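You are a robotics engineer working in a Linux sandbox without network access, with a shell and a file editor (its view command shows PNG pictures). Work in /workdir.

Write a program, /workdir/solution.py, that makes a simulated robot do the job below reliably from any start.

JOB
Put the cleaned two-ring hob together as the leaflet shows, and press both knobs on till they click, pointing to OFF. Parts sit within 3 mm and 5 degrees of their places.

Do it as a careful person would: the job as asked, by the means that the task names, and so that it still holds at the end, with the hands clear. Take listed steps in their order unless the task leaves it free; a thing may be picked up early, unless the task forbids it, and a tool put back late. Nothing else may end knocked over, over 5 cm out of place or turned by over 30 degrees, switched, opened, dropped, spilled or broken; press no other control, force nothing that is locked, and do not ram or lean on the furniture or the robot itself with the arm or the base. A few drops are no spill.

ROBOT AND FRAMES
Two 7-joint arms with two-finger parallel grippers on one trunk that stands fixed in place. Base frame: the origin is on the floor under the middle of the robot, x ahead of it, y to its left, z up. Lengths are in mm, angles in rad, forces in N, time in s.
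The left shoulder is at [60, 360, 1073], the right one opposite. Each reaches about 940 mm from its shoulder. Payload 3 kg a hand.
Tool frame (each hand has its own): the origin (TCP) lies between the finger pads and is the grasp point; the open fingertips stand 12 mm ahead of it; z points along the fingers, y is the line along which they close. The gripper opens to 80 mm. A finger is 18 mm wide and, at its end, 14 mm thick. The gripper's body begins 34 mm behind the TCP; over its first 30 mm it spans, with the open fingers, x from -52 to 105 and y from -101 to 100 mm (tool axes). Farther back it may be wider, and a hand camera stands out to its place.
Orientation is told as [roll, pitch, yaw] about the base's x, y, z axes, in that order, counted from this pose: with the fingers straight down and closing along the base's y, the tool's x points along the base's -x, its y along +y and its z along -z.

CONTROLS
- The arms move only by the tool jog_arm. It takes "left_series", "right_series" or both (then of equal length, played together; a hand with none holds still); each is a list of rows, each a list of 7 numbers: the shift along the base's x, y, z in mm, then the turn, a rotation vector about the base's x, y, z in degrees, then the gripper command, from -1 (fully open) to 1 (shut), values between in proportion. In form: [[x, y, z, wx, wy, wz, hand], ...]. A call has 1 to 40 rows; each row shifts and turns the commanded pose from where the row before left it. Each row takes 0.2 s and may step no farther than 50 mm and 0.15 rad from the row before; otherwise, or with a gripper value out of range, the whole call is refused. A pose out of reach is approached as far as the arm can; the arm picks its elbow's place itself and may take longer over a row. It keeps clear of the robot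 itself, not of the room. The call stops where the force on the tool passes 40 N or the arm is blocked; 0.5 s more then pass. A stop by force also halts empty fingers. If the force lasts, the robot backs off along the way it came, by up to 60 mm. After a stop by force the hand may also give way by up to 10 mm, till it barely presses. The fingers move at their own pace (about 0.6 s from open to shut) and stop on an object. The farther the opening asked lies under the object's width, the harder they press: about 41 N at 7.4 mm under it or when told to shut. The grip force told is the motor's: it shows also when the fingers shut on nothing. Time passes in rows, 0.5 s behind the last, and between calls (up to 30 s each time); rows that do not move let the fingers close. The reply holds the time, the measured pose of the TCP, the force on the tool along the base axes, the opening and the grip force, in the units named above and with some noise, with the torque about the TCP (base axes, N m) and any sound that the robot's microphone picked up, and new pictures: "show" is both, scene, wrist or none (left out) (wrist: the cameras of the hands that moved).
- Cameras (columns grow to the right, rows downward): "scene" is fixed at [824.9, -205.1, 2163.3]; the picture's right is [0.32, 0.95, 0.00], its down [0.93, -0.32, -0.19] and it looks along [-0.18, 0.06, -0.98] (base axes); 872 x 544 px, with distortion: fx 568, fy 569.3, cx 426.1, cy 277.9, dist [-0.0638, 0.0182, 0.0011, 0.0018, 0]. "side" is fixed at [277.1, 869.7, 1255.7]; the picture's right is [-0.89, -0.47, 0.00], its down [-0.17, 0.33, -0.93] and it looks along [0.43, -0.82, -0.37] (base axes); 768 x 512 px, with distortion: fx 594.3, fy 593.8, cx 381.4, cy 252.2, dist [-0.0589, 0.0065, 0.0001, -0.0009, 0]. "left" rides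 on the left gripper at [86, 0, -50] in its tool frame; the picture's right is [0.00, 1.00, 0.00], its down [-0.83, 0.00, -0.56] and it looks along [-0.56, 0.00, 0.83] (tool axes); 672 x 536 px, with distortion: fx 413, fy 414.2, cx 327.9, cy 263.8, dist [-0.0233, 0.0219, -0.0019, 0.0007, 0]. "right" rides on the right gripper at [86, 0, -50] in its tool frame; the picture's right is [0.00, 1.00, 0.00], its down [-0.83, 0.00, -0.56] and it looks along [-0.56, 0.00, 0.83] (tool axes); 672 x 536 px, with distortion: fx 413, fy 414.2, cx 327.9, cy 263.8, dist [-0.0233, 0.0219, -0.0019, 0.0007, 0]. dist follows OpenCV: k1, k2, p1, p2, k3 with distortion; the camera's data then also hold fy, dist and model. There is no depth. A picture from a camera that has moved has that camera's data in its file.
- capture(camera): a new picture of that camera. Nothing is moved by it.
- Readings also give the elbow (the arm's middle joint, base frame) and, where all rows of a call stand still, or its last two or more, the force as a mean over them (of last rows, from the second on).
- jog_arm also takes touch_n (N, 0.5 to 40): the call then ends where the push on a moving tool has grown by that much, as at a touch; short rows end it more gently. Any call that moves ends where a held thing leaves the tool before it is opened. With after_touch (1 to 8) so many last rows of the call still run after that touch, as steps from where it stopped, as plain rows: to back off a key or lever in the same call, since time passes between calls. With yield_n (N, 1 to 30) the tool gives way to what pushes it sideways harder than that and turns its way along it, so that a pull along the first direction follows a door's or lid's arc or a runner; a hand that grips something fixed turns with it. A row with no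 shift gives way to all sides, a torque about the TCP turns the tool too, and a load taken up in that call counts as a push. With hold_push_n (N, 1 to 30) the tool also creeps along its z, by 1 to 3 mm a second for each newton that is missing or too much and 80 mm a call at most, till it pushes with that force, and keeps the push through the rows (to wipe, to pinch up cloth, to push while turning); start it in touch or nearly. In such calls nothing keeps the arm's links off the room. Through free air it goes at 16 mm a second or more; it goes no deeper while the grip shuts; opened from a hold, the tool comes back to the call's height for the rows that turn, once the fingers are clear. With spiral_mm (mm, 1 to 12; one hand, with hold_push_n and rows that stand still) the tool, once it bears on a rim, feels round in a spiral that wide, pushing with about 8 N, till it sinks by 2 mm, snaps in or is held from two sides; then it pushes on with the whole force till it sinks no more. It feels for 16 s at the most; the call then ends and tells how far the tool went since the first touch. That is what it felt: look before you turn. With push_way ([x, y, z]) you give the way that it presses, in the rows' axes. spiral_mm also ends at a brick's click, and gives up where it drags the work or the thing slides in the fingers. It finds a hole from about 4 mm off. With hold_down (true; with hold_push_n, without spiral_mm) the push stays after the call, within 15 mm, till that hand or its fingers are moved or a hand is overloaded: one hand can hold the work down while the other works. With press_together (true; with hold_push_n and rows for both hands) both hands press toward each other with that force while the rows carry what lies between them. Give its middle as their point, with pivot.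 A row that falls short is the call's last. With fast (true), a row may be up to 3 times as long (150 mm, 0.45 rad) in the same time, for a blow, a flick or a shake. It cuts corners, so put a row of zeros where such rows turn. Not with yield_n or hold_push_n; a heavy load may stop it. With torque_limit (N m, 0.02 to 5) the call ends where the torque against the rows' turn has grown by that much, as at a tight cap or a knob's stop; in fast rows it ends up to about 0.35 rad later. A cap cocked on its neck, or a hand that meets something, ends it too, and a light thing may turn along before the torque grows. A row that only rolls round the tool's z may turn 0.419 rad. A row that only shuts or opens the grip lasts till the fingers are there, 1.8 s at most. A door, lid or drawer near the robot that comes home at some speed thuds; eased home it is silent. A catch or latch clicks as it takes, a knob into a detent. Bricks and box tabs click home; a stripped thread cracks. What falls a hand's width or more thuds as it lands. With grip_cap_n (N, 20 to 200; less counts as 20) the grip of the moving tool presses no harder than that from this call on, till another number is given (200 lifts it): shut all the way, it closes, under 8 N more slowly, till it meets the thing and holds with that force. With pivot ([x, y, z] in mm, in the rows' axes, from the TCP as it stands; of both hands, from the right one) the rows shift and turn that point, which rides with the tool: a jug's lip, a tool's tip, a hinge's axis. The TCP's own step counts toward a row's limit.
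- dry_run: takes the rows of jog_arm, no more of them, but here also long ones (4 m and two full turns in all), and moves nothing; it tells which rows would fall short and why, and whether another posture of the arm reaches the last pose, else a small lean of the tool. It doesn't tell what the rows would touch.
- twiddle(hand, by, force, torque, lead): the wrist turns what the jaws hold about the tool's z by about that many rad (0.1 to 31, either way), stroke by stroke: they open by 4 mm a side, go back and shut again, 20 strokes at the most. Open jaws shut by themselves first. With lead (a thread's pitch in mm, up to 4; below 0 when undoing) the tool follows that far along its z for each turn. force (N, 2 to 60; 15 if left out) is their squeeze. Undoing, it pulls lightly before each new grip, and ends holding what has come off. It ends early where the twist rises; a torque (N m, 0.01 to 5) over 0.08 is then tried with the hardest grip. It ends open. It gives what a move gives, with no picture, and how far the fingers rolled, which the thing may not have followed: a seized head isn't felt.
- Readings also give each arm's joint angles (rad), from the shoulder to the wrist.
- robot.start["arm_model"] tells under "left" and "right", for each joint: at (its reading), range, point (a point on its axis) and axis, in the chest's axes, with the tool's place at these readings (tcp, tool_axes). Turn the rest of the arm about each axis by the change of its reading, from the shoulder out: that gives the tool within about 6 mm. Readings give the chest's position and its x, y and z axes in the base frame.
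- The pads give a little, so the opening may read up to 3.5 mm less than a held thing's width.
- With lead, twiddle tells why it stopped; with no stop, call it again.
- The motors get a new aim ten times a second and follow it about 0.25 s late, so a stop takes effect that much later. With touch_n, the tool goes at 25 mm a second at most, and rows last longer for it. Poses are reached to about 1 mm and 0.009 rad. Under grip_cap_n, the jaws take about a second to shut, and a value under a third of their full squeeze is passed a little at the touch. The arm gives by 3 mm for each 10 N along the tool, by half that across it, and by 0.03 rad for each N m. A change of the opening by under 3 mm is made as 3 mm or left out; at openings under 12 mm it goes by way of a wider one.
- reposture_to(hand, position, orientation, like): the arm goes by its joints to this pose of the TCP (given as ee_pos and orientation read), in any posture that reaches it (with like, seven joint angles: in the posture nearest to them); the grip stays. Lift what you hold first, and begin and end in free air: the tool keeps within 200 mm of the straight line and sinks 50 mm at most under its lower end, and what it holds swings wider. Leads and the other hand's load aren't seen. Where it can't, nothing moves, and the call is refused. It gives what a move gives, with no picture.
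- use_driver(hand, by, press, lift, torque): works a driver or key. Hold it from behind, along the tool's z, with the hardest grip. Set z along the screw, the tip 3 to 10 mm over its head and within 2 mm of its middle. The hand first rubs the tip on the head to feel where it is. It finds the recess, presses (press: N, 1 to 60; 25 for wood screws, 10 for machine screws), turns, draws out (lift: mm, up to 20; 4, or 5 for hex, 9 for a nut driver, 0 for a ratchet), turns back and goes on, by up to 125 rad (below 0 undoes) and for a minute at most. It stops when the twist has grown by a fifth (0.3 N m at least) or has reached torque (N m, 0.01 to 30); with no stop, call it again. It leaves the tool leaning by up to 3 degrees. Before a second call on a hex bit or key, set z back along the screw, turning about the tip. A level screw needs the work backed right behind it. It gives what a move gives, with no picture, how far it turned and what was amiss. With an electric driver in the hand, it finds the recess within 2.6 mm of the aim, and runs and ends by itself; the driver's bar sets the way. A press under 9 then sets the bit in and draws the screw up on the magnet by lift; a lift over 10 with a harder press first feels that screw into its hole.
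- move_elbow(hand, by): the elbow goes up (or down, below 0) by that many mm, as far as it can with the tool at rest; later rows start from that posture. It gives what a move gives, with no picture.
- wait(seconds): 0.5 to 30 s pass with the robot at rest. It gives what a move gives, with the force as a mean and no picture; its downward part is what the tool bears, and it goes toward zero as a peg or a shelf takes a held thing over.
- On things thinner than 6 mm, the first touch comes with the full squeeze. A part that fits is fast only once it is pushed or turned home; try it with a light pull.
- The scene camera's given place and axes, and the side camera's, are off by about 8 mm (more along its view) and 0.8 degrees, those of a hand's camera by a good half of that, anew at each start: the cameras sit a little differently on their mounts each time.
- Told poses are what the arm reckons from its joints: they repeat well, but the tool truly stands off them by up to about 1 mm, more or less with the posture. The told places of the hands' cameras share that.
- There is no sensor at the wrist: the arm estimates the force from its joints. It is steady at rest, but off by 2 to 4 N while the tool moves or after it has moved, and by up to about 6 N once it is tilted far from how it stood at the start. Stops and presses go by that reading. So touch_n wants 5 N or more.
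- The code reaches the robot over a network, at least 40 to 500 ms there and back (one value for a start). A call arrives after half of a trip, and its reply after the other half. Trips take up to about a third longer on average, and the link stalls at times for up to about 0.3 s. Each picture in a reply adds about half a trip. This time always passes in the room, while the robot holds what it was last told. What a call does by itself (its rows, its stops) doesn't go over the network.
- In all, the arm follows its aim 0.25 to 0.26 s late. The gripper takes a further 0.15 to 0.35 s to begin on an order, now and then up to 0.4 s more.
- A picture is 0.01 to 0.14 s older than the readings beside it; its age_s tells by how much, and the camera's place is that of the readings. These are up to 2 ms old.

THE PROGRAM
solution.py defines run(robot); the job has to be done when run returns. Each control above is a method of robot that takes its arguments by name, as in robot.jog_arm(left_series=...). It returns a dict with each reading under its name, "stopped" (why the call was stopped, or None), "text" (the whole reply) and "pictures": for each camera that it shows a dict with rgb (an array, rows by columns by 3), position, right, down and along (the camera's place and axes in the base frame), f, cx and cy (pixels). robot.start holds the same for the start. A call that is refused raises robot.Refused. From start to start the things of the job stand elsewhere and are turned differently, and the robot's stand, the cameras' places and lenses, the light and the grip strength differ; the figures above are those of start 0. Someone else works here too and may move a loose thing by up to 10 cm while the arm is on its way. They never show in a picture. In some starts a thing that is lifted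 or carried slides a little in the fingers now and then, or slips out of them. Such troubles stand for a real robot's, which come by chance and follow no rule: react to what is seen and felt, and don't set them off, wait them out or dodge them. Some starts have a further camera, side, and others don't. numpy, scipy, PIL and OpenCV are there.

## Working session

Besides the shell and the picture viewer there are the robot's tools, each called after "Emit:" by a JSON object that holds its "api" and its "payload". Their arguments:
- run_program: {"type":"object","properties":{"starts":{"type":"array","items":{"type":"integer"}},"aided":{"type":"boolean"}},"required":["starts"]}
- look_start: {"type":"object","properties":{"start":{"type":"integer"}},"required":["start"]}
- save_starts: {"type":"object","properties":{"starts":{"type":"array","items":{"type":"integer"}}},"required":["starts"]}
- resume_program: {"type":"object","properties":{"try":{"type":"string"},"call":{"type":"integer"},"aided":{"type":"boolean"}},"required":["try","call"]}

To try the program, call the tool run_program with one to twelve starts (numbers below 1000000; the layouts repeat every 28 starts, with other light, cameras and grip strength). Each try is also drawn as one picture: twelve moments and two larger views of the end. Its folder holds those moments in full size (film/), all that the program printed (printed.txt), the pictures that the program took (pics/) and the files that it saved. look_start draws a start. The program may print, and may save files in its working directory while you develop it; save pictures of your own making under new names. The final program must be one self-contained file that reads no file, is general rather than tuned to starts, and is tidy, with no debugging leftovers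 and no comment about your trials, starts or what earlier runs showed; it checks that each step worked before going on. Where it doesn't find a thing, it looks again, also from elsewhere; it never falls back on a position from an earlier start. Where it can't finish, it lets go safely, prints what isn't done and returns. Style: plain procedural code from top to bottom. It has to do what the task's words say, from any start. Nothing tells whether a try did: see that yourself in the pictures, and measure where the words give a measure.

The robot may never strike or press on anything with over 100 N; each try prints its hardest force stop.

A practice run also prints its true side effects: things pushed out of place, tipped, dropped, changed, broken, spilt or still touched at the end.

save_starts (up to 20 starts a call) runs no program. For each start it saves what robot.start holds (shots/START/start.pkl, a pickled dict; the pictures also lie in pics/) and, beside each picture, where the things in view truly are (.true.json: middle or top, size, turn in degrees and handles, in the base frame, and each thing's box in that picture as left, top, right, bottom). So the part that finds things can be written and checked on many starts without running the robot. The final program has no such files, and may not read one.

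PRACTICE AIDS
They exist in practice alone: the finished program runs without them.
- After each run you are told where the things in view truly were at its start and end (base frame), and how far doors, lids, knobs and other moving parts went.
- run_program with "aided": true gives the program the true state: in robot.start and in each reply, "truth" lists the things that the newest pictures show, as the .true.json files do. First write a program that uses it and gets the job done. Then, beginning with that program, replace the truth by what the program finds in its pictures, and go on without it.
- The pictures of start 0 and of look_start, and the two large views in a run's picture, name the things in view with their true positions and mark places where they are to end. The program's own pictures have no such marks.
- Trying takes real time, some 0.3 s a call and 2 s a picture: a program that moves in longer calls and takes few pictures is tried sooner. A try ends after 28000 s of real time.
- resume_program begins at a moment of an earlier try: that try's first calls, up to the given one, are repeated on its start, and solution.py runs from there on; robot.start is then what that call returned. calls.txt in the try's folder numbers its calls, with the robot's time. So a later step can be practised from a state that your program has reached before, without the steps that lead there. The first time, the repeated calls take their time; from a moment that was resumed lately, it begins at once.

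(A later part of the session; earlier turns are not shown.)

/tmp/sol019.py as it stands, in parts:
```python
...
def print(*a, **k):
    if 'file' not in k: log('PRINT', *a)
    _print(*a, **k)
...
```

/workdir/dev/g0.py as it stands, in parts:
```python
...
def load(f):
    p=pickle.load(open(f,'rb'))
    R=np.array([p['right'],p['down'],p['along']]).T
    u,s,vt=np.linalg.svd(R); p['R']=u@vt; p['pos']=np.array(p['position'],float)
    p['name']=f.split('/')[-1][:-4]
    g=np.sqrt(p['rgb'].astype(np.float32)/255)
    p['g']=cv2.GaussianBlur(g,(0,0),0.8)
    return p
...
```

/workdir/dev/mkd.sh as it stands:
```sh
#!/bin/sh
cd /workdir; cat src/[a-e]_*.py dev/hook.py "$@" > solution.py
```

```bash
cd /workdir; head -40 runs/021_start40/log.txt | cut -c1-260; tail -2 runs/021_start40/log.txt
```

```text
  find_again small pan support (643.2,-449.6,823.4 y-0.1 t0.1)
   look v2 q0.85 (691.1,-519.3,889.3 y149.5 t179.9) moved [ 0.3 -0.  -0.3]  ERR [-0.9 -0.4  0.3] dyaw -37 ttilt 180
  found (691.1,-519.3,889.3 y149.5 t179.9) pics 1 2 cpu 28
== small pan support call 6 t 892.3 cpu 29
   pick plan ('right', '(698.7,-592.5,885.4 y5.9 t0.1)', 3, 'hand over', 'reach 592')
   look v3 q0.74 (691.5,-519.5,889.2 y-21.4 t179.8) moved [ 0.4 -0.2 -0.1]  ERR [-0.4 -0.4  0.2] dyaw -27 ttilt 180
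   pick plan ('right', '(699.1,-592.7,885.1 y5.9 t0.2)', 3, 'hand over', 'reach 592')
      #10 r {'touch_n': 8} [ 698.6 -592.5  885. ] F [1.0, -1.3, 1.8] gap 25.1  []
   hold v4 q0.60 gap 2.6 (692.1,-520.0,913.9 y-67.2 t179.7) change [ 0.4 -0.3  0.8] [-0.2  0.3  0.1]  ERR [-0.  -0.  -0.1] dyaw 17 ttilt 180
  HAND OVER right call 13
   hold v5 q0.58 gap 2.6 (673.1,-63.3,1171.7 y179.9 t90.1) change [-0.  -0.2 -0.3] [ 0.1 -0.2  0.1]  ERR [-0.8 -0.3  0.7] dyaw -0 ttilt 90
      #21 l {'touch_n': 8} [ 644.4   -0.5 1142.9] F [0.7, -0.7, 0.5] gap 27.0  []
   hold v7 q0.75 gap 4.8 (672.2,-63.2,1171.0 y179.5 t90.0) change [ 0.2 -0.7  0.8] [-0.1  0.1  0.1]  ERR [-0.4 -0.2 -0. ] dyaw -1 ttilt 90
      #30 reposture_to {'hand': 'left', 'position': [560.0, 420, 1130], 'orientation': [0, 0, 0], 'like': [0, 0.0, 0, 2, 0, 1.2, 0]} None
   put plan: set down (648.5,399.6,821.2 y-60.1 t0.0) hand (638.1,360.5,883.4 y74.8 t0.1)
   hold v8 q0.77 gap 4.8 (649.2,399.7,835.5 y-60.5 t0.3) change [ 0.3  0.1 -0.1] [ 0.1 -0.1 -0.2]  ERR [ 0.1 -0.3  0.5] dyaw -0 ttilt 0
   put plan: set down (648.5,399.6,821.2 y-60.1 t0.0) hand (638.1,360.6,883.5 y75.0 t0.1)
      #34 l {'touch_n': 6} [638.2 361.1 885.7] F [0.3, 0.7, 0.5] gap 4.8 stopped in row 7 (left hand): the force on the tool changed by as much as was asked; the commanded pose now li []
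   lowered to (638.1,360.6,883.5 y75.0 t0.1) miss [0.1 0.5 2.2] reach 490
   pick plan ('left', '(637.9,360.4,886.4 y75.0 t14.8)', 5, 'seat', 'reach 478')
   look v9 q0.84 (648.7,400.0,823.1 y-60.1 t0.2) moved [ 0.1  0.2 -0.2]  ERR [-0.3  0.1  0.1] dyaw -0 ttilt 0
   pick plan ('left', '(638.0,360.6,886.3 y74.9 t14.8)', 5, 'seat', 'reach 478')
      #41 l {'touch_n': 8} [638.2 360.8 886.4] F [-0.8, 0.2, 2.1] gap 26.8  []
   hold v10 q0.75 gap 4.8 (648.6,398.9,847.5 y-60.4 t0.4) change [ 0.3 -0.3 -0.4] [-0.2 -0.2 -0. ]  ERR [-0.3 -0.8  0.5] dyaw -0 ttilt 0
   hold v11 q0.78 gap 4.8 (728.5,-212.9,927.7 y-179.9 t0.2) change [ 0.  0. -0.] [-0. -0.  0.]  ERR [-0.5  1.  -0.3] dyaw 0 ttilt 0
      #48 l {'touch_n': 6} [ 699.6 -185.1  961.6] F [1.3, -0.8, 4.2] gap 4.8  []
   lowered to (699.8,-185.8,961.2 y-45.0 t15.4) miss [-0.2  0.7  0.4] reach 704
   look v12 q0.75 (727.7,-214.9,898.3 y-179.8 t0.6) moved [-0.8 -0.7 -0.2]  ERR [-0.  -1.2  0.3] dyaw 0 ttilt 0
   seat True (-1.1,0.6,0.2 y-179.8 t0.6)
== wok ring call 54 t 1016.9 cpu 35
   pick plan ('right', '(809.7,-604.8,841.0 y75.0 t0.6)', 3, 'seat', 'reach 699')
   look v13 q0.66 (868.3,-620.8,824.1 y0.0 t0.5) moved [-1.2  0.   1.5]  ERR [-0.7 -0.7  0.7] dyaw 0 ttilt 0
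   pick plan ('right', '(808.5,-604.7,842.8 y75.0 t0.5)', 3, 'seat', 'reach 699')
      #58 r {'touch_n': 8} [ 808.4 -604.6  842.3] F [1.6, -0.5, 4.1] gap 24.4  []
   hold v14 q0.51 gap 3.6 (867.8,-619.9,848.9 y0.2 t0.4) change [-0.4  0.2 -0.1] [ 0.5  0.  -0. ]  ERR [-0.2 -0.9 -0.5] dyaw 0 ttilt 0
   hold v15 q0.56 gap 3.6 (729.8,50.6,985.6 y0.0 t0.1) change [-0.1 -0.3  0.3] [-0.1 -0.  -0.1]  ERR [-0.2 -0.4  0.1] dyaw 0 ttilt 0
      #66 r {'touch_n': 6} [669.7  66.1 983.1] F [-1.2, -0.9, 2.1] gap 3.6 stopped in row 10 (right hand): the force on the tool changed by as much as was asked; the commanded pose now  []
   lowered to (670.0,65.6,982.8 y75.0 t0.4) miss [-0.3  0.5  0.3] reach 667
   look v16 q0.86 (729.2,50.3,964.6 y0.0 t0.0) moved [0.2 0.3 0. ]  ERR [ 0.2 -0.7  0.2] dyaw 0 ttilt 0
   seat True (0.0,0.8,0.5 y0.1 t0.0)
VERDICT ok
end call 123 cpu 41
```

View /workdir/runs/021_start40/film.png

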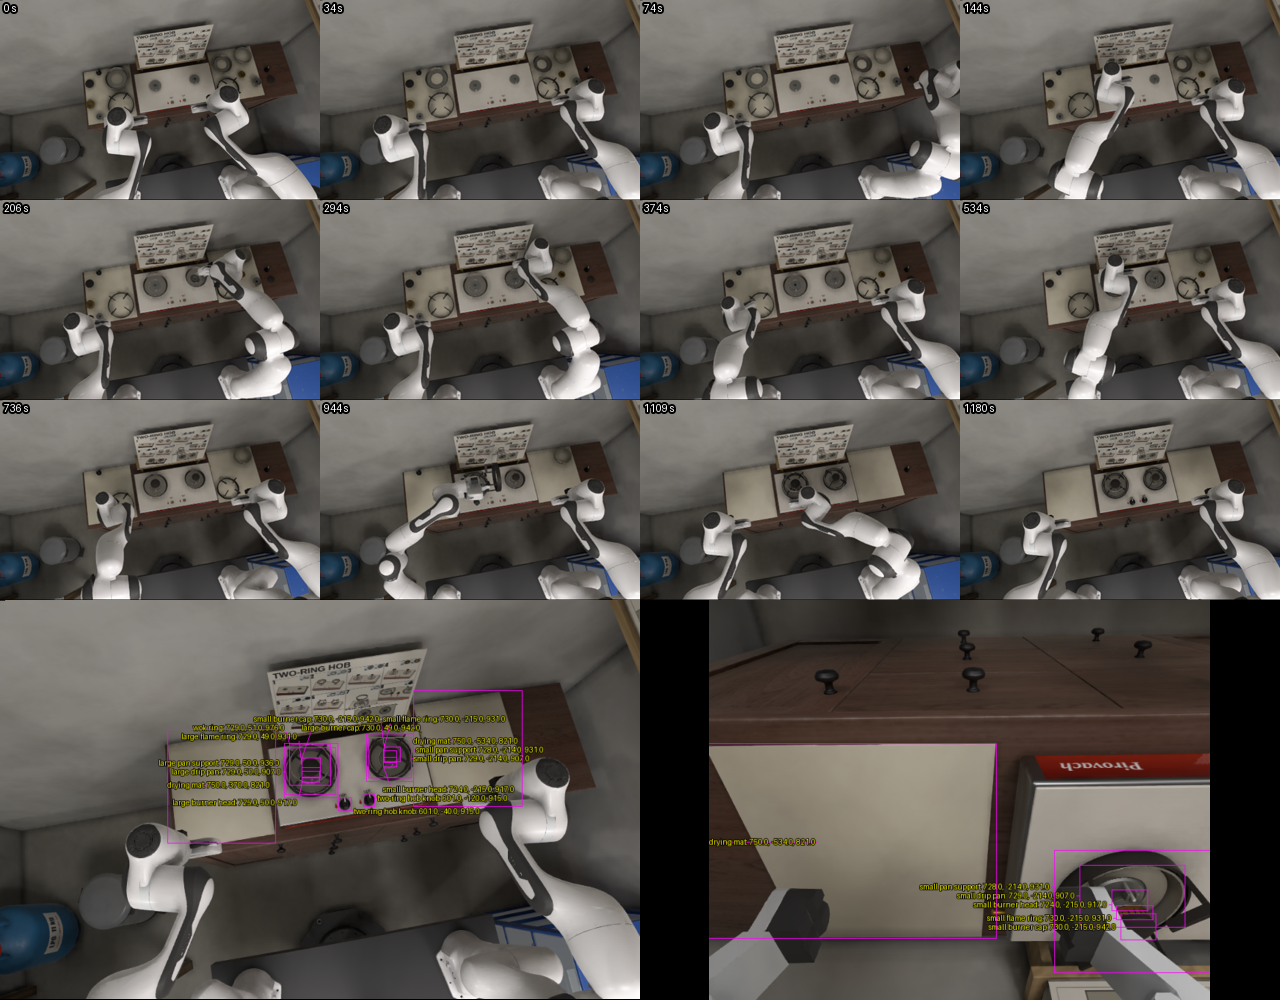

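```bash
cd /workdir; for f in runs/01[0-9]*/log.txt; do awk '/^==/{p=$0} /seat True/{if(p~/support/){split(p,a," "); print a[2], $0}}' $f; done | sed 's/.* y\(-*[0-9]*\)\..*/\1/' | sort | uniq -c | sort -rn | head; cat dev/rep.py; ls runs | tr '\n' ' '
```

```text
     12 0
      9 -0
      6 90
      5 89
      3 -90
import sys,glob,re,numpy as np,collections
np.set_printoptions(precision=1,suppress=True,linewidth=200)
st=collections.defaultdict(list)
for d in sys.argv[1:]:
  for f in sorted(glob.glob(f'/workdir/runs/{d}*/log.txt')):
    part=None
    for l in open(f):
        if l.startswith('=='): part=l[3:l.index(' call')]; part=part.replace('large ','').replace('small ','').replace('left ','').replace('right ','')
        m=re.match(r'\s+(look|hold) v(\d+) q([\d.]+).*ERR \[(.*?)\] dyaw (\S+)',l)
        if m: st[part,m[1]].append([float(m[3])]+[float(x) for x in m[4].split()]+[float(m[5])])
        m=re.match(r'\s+seat (\w+) \((.*?) y(\S+) t(\S+)\)',l)
        if m: st[part,'seat'].append([m[1]=='True']+[float(x) for x in m[2].split(',')]+[float(m[4])])
for k,v in sorted(st.items()):
    v=np.array(v,float); print('%-18s %-5s n%3d q %.2f/%.2f'%(*k,len(v),np.percentile(v[:,0],10),np.median(v[:,0])),'med',np.median(v[:,1:],0),'p90abs',np.percentile(abs(v[:,1:]),90,axis=0),'max',abs(v[:,1:]).max(0))
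003_start0 004_start0 005_start0 005_start1 005_start10 005_start2 006_start2 007_start10 007_start13 007_start14 007_start17 007_start19 007_start21 007_start22 007_start25 007_start3 007_start5 007_start7 007_start8 008_start2 009_start2 010_start8 011_start2 012_start13 012_start2 012_start22 012_start27 012_start5 012_start8 013_start2 014_start2 015_start0 015_start1 015_start10 015_start11 015_start22 015_start3 015_start4 015_start5 015_start6 015_start7 015_start8 015_start9 016_start3 017_start3 017_start6 018_start12 018_start15 018_start16 018_start18 018_start20 018_start23 019_start24 019_start26 019_start40 019_start43 019_start46 019_start48 020_start46 021_start40 
```

```bash
cd /workdir; cat src/b_vision.py; ls start0/pics shots 2>/dev/null | head -50
```

```text
# ---------------------------------------------------------------- seeing

DIRECTIONS = 12
RAY_STEPS = np.r_[np.arange(1, 10, 0.8), np.arange(10, 110, 2)][:, None]


def make_view(picture, tool, mount, gap):
    """A picture without distortion, with its edges and colours worked out."""
    lens = np.array([[picture["f"], 0, picture["cx"]], [0, picture["fy"], picture["cy"]], [0, 0, 1]])
    height, width = picture["rgb"].shape[:2]
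    maps = cv2.initUndistortRectifyMap(lens, np.array(picture["dist"], float), None, lens,
                                       (width, height), cv2.CV_32FC1)
    rgb = cv2.remap(picture["rgb"].astype(np.float32), *maps, cv2.INTER_CUBIC, borderMode=cv2.BORDER_REPLICATE)
    rgb = np.sqrt(np.maximum(cv2.GaussianBlur(rgb, (0, 0), 0.8), 0) / 255 + 0.004)
    light = rgb.mean(2)
    rgb *= 0.75 / rgb[light >= np.percentile(light, 90)].mean(0)
    red, green, blue = cv2.split(cv2.GaussianBlur(rgb, (0, 0), 1.1))
    light, redness, yellowness = rgb.mean(2), red - green, green - blue
    layers = np.dstack([light, 2 * redness, yellowness])

    dx, dy = cv2.Sobel(layers, -1, 1, 0) / 8, cv2.Sobel(layers, -1, 0, 1) / 8
    even, odd = (dx * dx - dy * dy).sum(2), 2 * (dx * dy).sum(2)
    strength, angle = np.sqrt(np.hypot(even, odd)), np.arctan2(odd, even) / 2
    grain = max(np.median(strength), 0.0012)
    slopes = [(np.minimum(strength / grain, 300) * 100 * f(angle)).astype(np.int16) for f in (np.cos, np.sin)]
    edges = cv2.Canny(*slopes, 220, 400, L2gradient=True) > 0
    distance = np.stack([
        cv2.distanceTransform((~edges | (abs(wrap(np.degrees(angle) - 90 - way, 180)) > 19)).astype(np.uint8),
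                              cv2.DIST_L2, 3) for way in np.arange(DIRECTIONS) * 180 / DIRECTIONS])

    def above(value, level, softness):
        return np.clip(0.5 + (value - level) / softness, 0, 1)
    brass = above(yellowness / light, 0.2, 0.15)
    neutral = (1 - brass) * (1 - above(redness / light, 0.09, 0.08))
    paint = {"brass": brass, "black": neutral * (1 - above(light, 0.5, 0.2)),
             "grey": neutral * above(light, 0.42, 0.15), "metal": neutral * above(light, 0.34, 0.15),
             "plain": above(distance.min(0), 2.5, 2)}
    view = {"focal": np.diag(lens)[:2], "centre": lens[:2, 2], "layers": layers, "grain": grain,
            "distance": distance, "paint": paint, "tool": tool, "gap": gap, "eye": inv(tool @ mount)}
    view["clear"] = np.pad(np.ones((height - 8, width - 8), np.uint8), 4)
    return view


def hide_fingers(view):
    """Leave out the parts of a view that the fingers cover."""
    for side in (1, -1):
        for section in ([(0, -12.3), (12, -12.3), (0, 6), (16, 6)], [(7, 5), (16, 5), (16, 30), (28, 30)]):
            corners = [(x, side * (view["gap"] / 2 + out), z) for x in (-9.5, 9.5) for out, z in section]
            pixels = project(view, place_points(view["eye"] @ view["tool"], np.array(corners)))
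            cv2.fillConvexPoly(view["clear"], cv2.convexHull(np.round(pixels).astype(np.int32)), 0)
    return view


def hide_edges(view, shape, pose):
    """Leave out the edges of a known thing, so that they are not taken for those of another."""
    edges = move_edges(view["eye"] @ pose, in_sight(shape, view["eye"] @ pose)[0])
    edges = edges[edges[:, 2] > 30]
    ends = np.stack([project(view, edges[:, :3] + way * edges[:, 3:]) for way in (-3, 3)], 1)
    cv2.polylines(view["clear"], list(np.round(ends).astype(np.int32)), False, 0, 4)


def project(view, points):
    return points[..., :2] / np.maximum(points[..., 2:], 1) * view["focal"] + view["centre"]


def pixel_index(view, points):
    height, width = view["clear"].shape
    pixels = np.rint(project(view, points))
    return pixels[..., 1].clip(0, height - 1).astype(int), pixels[..., 0].clip(0, width - 1).astype(int)


def unhidden(shape, seen_as, points):
    """Which of a shape's points its own body leaves in sight; seen_as is its pose in the camera."""
    if "section" not in shape:
        return np.ones(len(points), bool)
    rays = inv(seen_as)[:3, 3] - points
    trail = points[:, None] + RAY_STEPS * (rays / norm(rays, axis=1, keepdims=True))[:, None]
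    cell = np.rint(4 * np.stack([trail[..., 2], np.hypot(trail[..., 0], trail[..., 1])])).clip(0, 399)
    inside = shape["section"][tuple(cell.astype(int))]
    for low, high, angle in shape["blocks"]:
        local = trail @ turned(Z, angle)[:3, :3]
        inside |= ((local > np.add(low, 0.3)) & (local < np.subtract(high, 0.3))).all(-1)
    return ~inside.any(1)


def in_sight(shape, seen_as, features="all"):
    """The edges and the coloured spots of a shape that show at this pose in the camera."""
    edges, paint = shape[features]
    return (edges[unhidden(shape, seen_as, edges[:, :3])],
            {colour: points[unhidden(shape, seen_as, points)] for colour, points in paint.items()})


def likeness(view, edges, paint, seen_as, slack):
    """How well edges and coloured spots agree with the picture at each of these poses in the camera (0 to 1)."""
    points = place_points(seen_as, edges[:, :3])
    ways = edges[:, 3:] @ np.swapaxes(seen_as[..., :3, :3], -1, -2)
    flat = ways[..., :2] * points[..., 2:] - points[..., :2] * ways[..., 2:]
    direction = np.rint(np.arctan2(flat[..., 1], flat[..., 0]) * DIRECTIONS / np.pi).astype(int) % DIRECTIONS
    row, column = pixel_index(view, points)
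    slack = np.maximum(slack, 0.4 * view["focal"][0] / np.maximum(points[..., 2], 40))
    match = 1 / (1 + (view["distance"][direction, row, column] / slack) ** 2)
    clear = view["clear"][row, column]
    count = clear.sum(-1)
    score = (match * clear).sum(-1) / (count + 0.25 * (len(edges) - count) + 1e-9)
    for colour, points in paint.items():
        index = pixel_index(view, place_points(seen_as, points))
        clear = view["clear"][index]
        score *= 0.4 + 0.6 * ((view["paint"][colour][index] * clear).sum(-1) + 0.5) / (clear.sum(-1) + 0.5)
    return score


def quality(view, shape, pose):
    seen_as = view["eye"] @ pose
    return float(likeness(view, *in_sight(shape, seen_as), seen_as, 1.8))


def nearest_edges(view, pixels, normals, reach):
    """The distance along each normal to the most likely edge, and that edge's weight."""
    offsets = np.arange(-reach - 1, reach + 1.1, 0.5)
    strip = 0
    for aside in (-1.5, 0, 1.5):
        where = (pixels + aside * normals[:, ::-1] * (1, -1))[:, None] + normals[:, None] * offsets[:, None]
        strip = strip + cv2.remap(view["layers"], where.astype(np.float32), None, cv2.INTER_CUBIC,
                                  borderMode=cv2.BORDER_REPLICATE) / 3
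    slope = norm(strip[:, 2:] - strip[:, :-2], axis=2)
    before, here, after, offsets = slope[:, :-2], slope[:, 1:-1], slope[:, 2:], offsets[2:-2]
    merit = np.sqrt(here) * np.exp(-1.4 * (offsets / reach) ** 2) * (here >= np.maximum(before, after))
    best = np.arange(len(pixels)), merit.argmax(1)
    fine = 0.25 * (before - after)[best] / ((before - 2 * here + after)[best] - 1e-9)
    weight = np.clip((here[best] - 1.5 * view["grain"]) / 0.02, 0, 1) * (merit[best] > 0)
    return offsets[best[1]] + fine.clip(-0.25, 0.25), weight


def refine(sightings, poses_for, unknowns, reaches):
    """Fit unknowns, each expected within -1 to 1, so that the shapes' edges fall on those seen.

    sightings lists (view, shape); poses_for(unknowns) gives each one's pose in its camera.
    """
    for reach in reaches:
        found = []
        for (view, shape), seen_as in zip(sightings, poses_for(unknowns)):
            edges, _ = in_sight(shape, seen_as)
            edges = edges[view["clear"][pixel_index(view, place_points(seen_as, edges[:, :3]))] > 0]
            pixels = project(view, place_points(seen_as, edges[:, :3]))
            ways = project(view, place_points(seen_as, edges[:, :3] + 0.1 * edges[:, 3:])) - pixels
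            normals = ways[:, ::-1] * (1, -1) / (norm(ways, axis=1, keepdims=True) + 1e-9)
            offset, weight = nearest_edges(view, pixels, normals, reach) if len(edges) else np.zeros((2, 0))
            found.append((view, edges[:, :3], pixels + normals * offset[:, None], normals, weight))

        def misses(values):
            return np.concatenate([((project(view, place_points(seen_as, points)) - target) * normals).sum(1)
                                   for (view, points, target, normals, _), seen_as in zip(found, poses_for(values))])
        weight = np.concatenate([item[4] for item in found])
        miss = misses(unknowns)
        slopes = np.stack([(misses(unknowns + step) - miss) / 0.01 for step in 0.01 * np.eye(len(unknowns))], 1)
        change = np.zeros(len(unknowns))
        for _ in range(4):
            trust = slopes.T * weight / (1 + ((miss + slopes @ change) / max(0.6, reach / 4)) ** 2)
            change = -np.linalg.solve(trust @ slopes + np.eye(len(unknowns)), trust @ miss + unknowns)
        unknowns = unknowns + change
    return unknowns


def fit(view, shape, guess, spread, pivot=None, tries=500):
    """The quality and pose of the best match near a guess.

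    spread tells how far the guess may be off: shifts and turns in the frame pivot.
    """
    pivot = frame((guess @ shape["middle"])[:3, 3]) if pivot is None else pivot
    spread, rest = np.array(spread, float), inv(pivot) @ guess

    def pose_for(values):
        return pivot @ frame(values[..., :3] * spread[:3], values[..., 3:] * spread[3:]) @ rest
    blur = spread[:3].max() * view["focal"][0] / norm((view["eye"] @ guess)[:3, 3])
    best = np.zeros((1, 6))
    for scale in (1, 0.55, 0.3, 0.16, 0.08):
        edges, paint = in_sight(shape, view["eye"] @ pose_for(best[0]))
        values = np.vstack([best, best[RANDOM.integers(len(best), size=tries)]
                            + scale * RANDOM.normal(size=(tries, 6))])
        score = likeness(view, edges, paint, view["eye"] @ pose_for(values), max(1.5, 0.3 * scale * blur))
        best = values[np.argsort(0.004 * (values ** 2).sum(1) - score)[:int(4 + 24 * scale)]]
    values = refine([(view, shape)], lambda v: [view["eye"] @ pose_for(v)], best[0], (3.5, 2.5, 2))
    return quality(view, shape, pose_for(values)), pose_for(values)


def credit(view, pose):
    """How far a match can be trusted: seen edge-on, circles are mere lines, which fit anywhere."""
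    seen_as = view["eye"] @ pose
    return min(1, 0.55 + 1.6 * abs(seen_as[:3, 2] @ seen_as[:3, 3]) / norm(seen_as[:3, 3]))


def scan(view, shape, guesses, count):
    """The best few matches of a shape's round edges; each guess stands for a square of 48 mm."""
    steps = np.arange(-22.5, 24, 3)
    shifts = frame(grid(steps, steps, [0]))
    middles = (view["eye"] @ guesses @ shape["middle"])[:, :3, 3]
    in_picture = (abs(project(view, middles) - view["centre"]) < view["centre"] + 30).all(1)
    matches, best = [], []
    for guess, depth in zip(guesses[in_picture], middles[in_picture, 2]):
        rims, paint = in_sight(shape, view["eye"] @ guess, "round")
        score = likeness(view, rims[::1 + len(rims) // 70], paint, view["eye"] @ shifts @ guess,
                         max(3, 1.6 * view["focal"][0] / depth))
        matches.append((score.max() * credit(view, guess), shifts[score.argmax()] @ guess))
    for score, pose in sorted(matches, key=lambda match: -match[0]):
        if len(best) < count and all(norm((pose - other)[:3, 2:] * (25, 1)) > 12 for _, other in best):
            best.append((score, pose))
    return best
shots:
0
1
10
11
12
13
14
15
16
17
18
19
2
20
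21
22
23
24
25
26
27
3
4
5
6
7
8
9

start0/pics:
000_left.json
000_left.png
000_right.json
000_right.png
000_scene.json
000_scene.png
000_side.json
000_side.png
```

```bash
cd /workdir; python - <<'E'
import glob,pickle
for d in sorted(glob.glob('runs/015*'))+sorted(glob.glob('runs/012*')):
    out={}
    for f in sorted(glob.glob(d+'/v*.pkl'))[-22:]:
        try: p=pickle.load(open(f,'rb'))
        except Exception as e: continue
        for t in p['truth'] or []:
            if 'support' in t['name']: out[t['name'][:5]]=(t['yaw'],t['centre'][2])
    print(d,out)
E
cat shots/0/pics/000_scene.true.json | head -c 1500; ls shots/0/pics
```

```text
runs/015_start0 {'large': (-93.0, 861.0), 'small': (-90.0, 856.0)}
runs/015_start1 {'large': (-90.0, 936.0), 'small': (-90.0, 931.0)}
runs/015_start10 {'large': (-91.0, 936.0), 'small': (-90.0, 931.0)}
runs/015_start11 {'large': (-90.0, 936.0), 'small': (-90.0, 931.0)}
runs/015_start22 {'large': (-90.0, 861.0), 'small': (-90.0, 856.0)}
runs/015_start3 {'large': (-90.0, 936.0), 'small': (-90.0, 931.0)}
runs/015_start4 {'large': (-90.0, 936.0), 'small': (-90.0, 931.0)}
runs/015_start5 {'large': (-90.0, 936.0), 'small': (-90.0, 931.0)}
runs/015_start6 {'large': (-90.0, 936.0), 'small': (-90.0, 931.0)}
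runs/015_start7 {'large': (-90.0, 936.0), 'small': (-90.0, 931.0)}
runs/015_start8 {'large': (-91.0, 861.0), 'small': (-90.0, 856.0)}
runs/015_start9 {'large': (-90.0, 861.0), 'small': (-90.0, 856.0)}
runs/012_start13 {'large': (-90.0, 936.0), 'small': (-90.0, 931.0)}
runs/012_start2 {'large': (-90.0, 936.0), 'small': (-90.0, 931.0)}
runs/012_start22 {'large': (-90.0, 861.0), 'small': (-90.0, 856.0)}
runs/012_start27 {'large': (-90.0, 936.0), 'small': (-90.0, 931.0)}
runs/012_start5 {'large': (-92.0, 861.0), 'small': (-90.0, 856.0)}
runs/012_start8 {'large': (-91.0, 861.0), 'small': (-90.0, 856.0)}
{"time_s": 0.0, "things": [{"name": "large drip pan", "centre": [841.0, 253.0, 832.0], "size": [162.0, 162.0, 18.0], "yaw": -93.0, "tilt": 0, "foot_top_z": [823.0, 841.0], "box": [579, 293, 647, 363]}, {"name": "large burner head", "centre": [573.0, -645.0, 836.0], "size": [60.0, 70.0, 26.0], "yaw": -103.0, "tilt": 0, "foot_top_z": [823.0, 849.0], "box": [202, 319, 228, 349]}, {"name": "large flame ring", "centre": [689.0, 411.0, 832.0], "size": [59.0, 59.0, 19.0], "yaw": -93.0, "tilt": 0, "foot_top_z": [823.0, 842.0], "box": [637, 236, 663, 261]}, {"name": "large burner cap", "centre": [784.0, 406.0, 830.0], "size": [60.0, 60.0, 14.0], "yaw": -93.0, "tilt": 0, "foot_top_z": [823.0, 837.0], "box": [650, 274, 675, 299]}, {"name": "large pan support", "centre": [644.0, 258.0, 861.0], "size": [174.0, 174.0, 76.0], "yaw": -93.0, "tilt": 0, "foot_top_z": [823.0, 899.0], "box": [548, 212, 626, 287]}, {"name": "small drip pan", "centre": [831.0, -505.0, 832.0], "size": [138.0, 138.0, 18.0], "yaw": -90.0, "tilt": 0, "foot_top_z": [823.0, 841.0], "box": [271, 393, 331, 456]}, {"name": "small burner head", "centre": [602.0, 453.0, 836.0], "size": [48.0, 58.0, 26.0], "yaw": 177.0, "tilt":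 0, "foot_top_z": [823.0, 849.0], "box": [642, 200, 666, 220]}, {"name": "small flame ring", "centre": [684.0, -842.0, 829.0], "size": [47.0, 47.0, 19.0], "yaw": -112.0, "tilt": 0, "foot_top_z": [820.0, 839.0], "box": [136, 394, 159, 416]}, {"name": "small burner cap", "centre": [692.0, -675.0, 830.0], 000_left.json
000_left.png
000_left.true.json
000_right.json
000_right.png
000_right.true.json
000_scene.json
000_scene.png
000_scene.true.json
000_side.json
000_side.png
000_side.true.json
```

```bash
cd /workdir; sh dev/mkd.sh; python -c "import ast;ast.parse(open('solution.py').read())"
```

```text
(no output)
```

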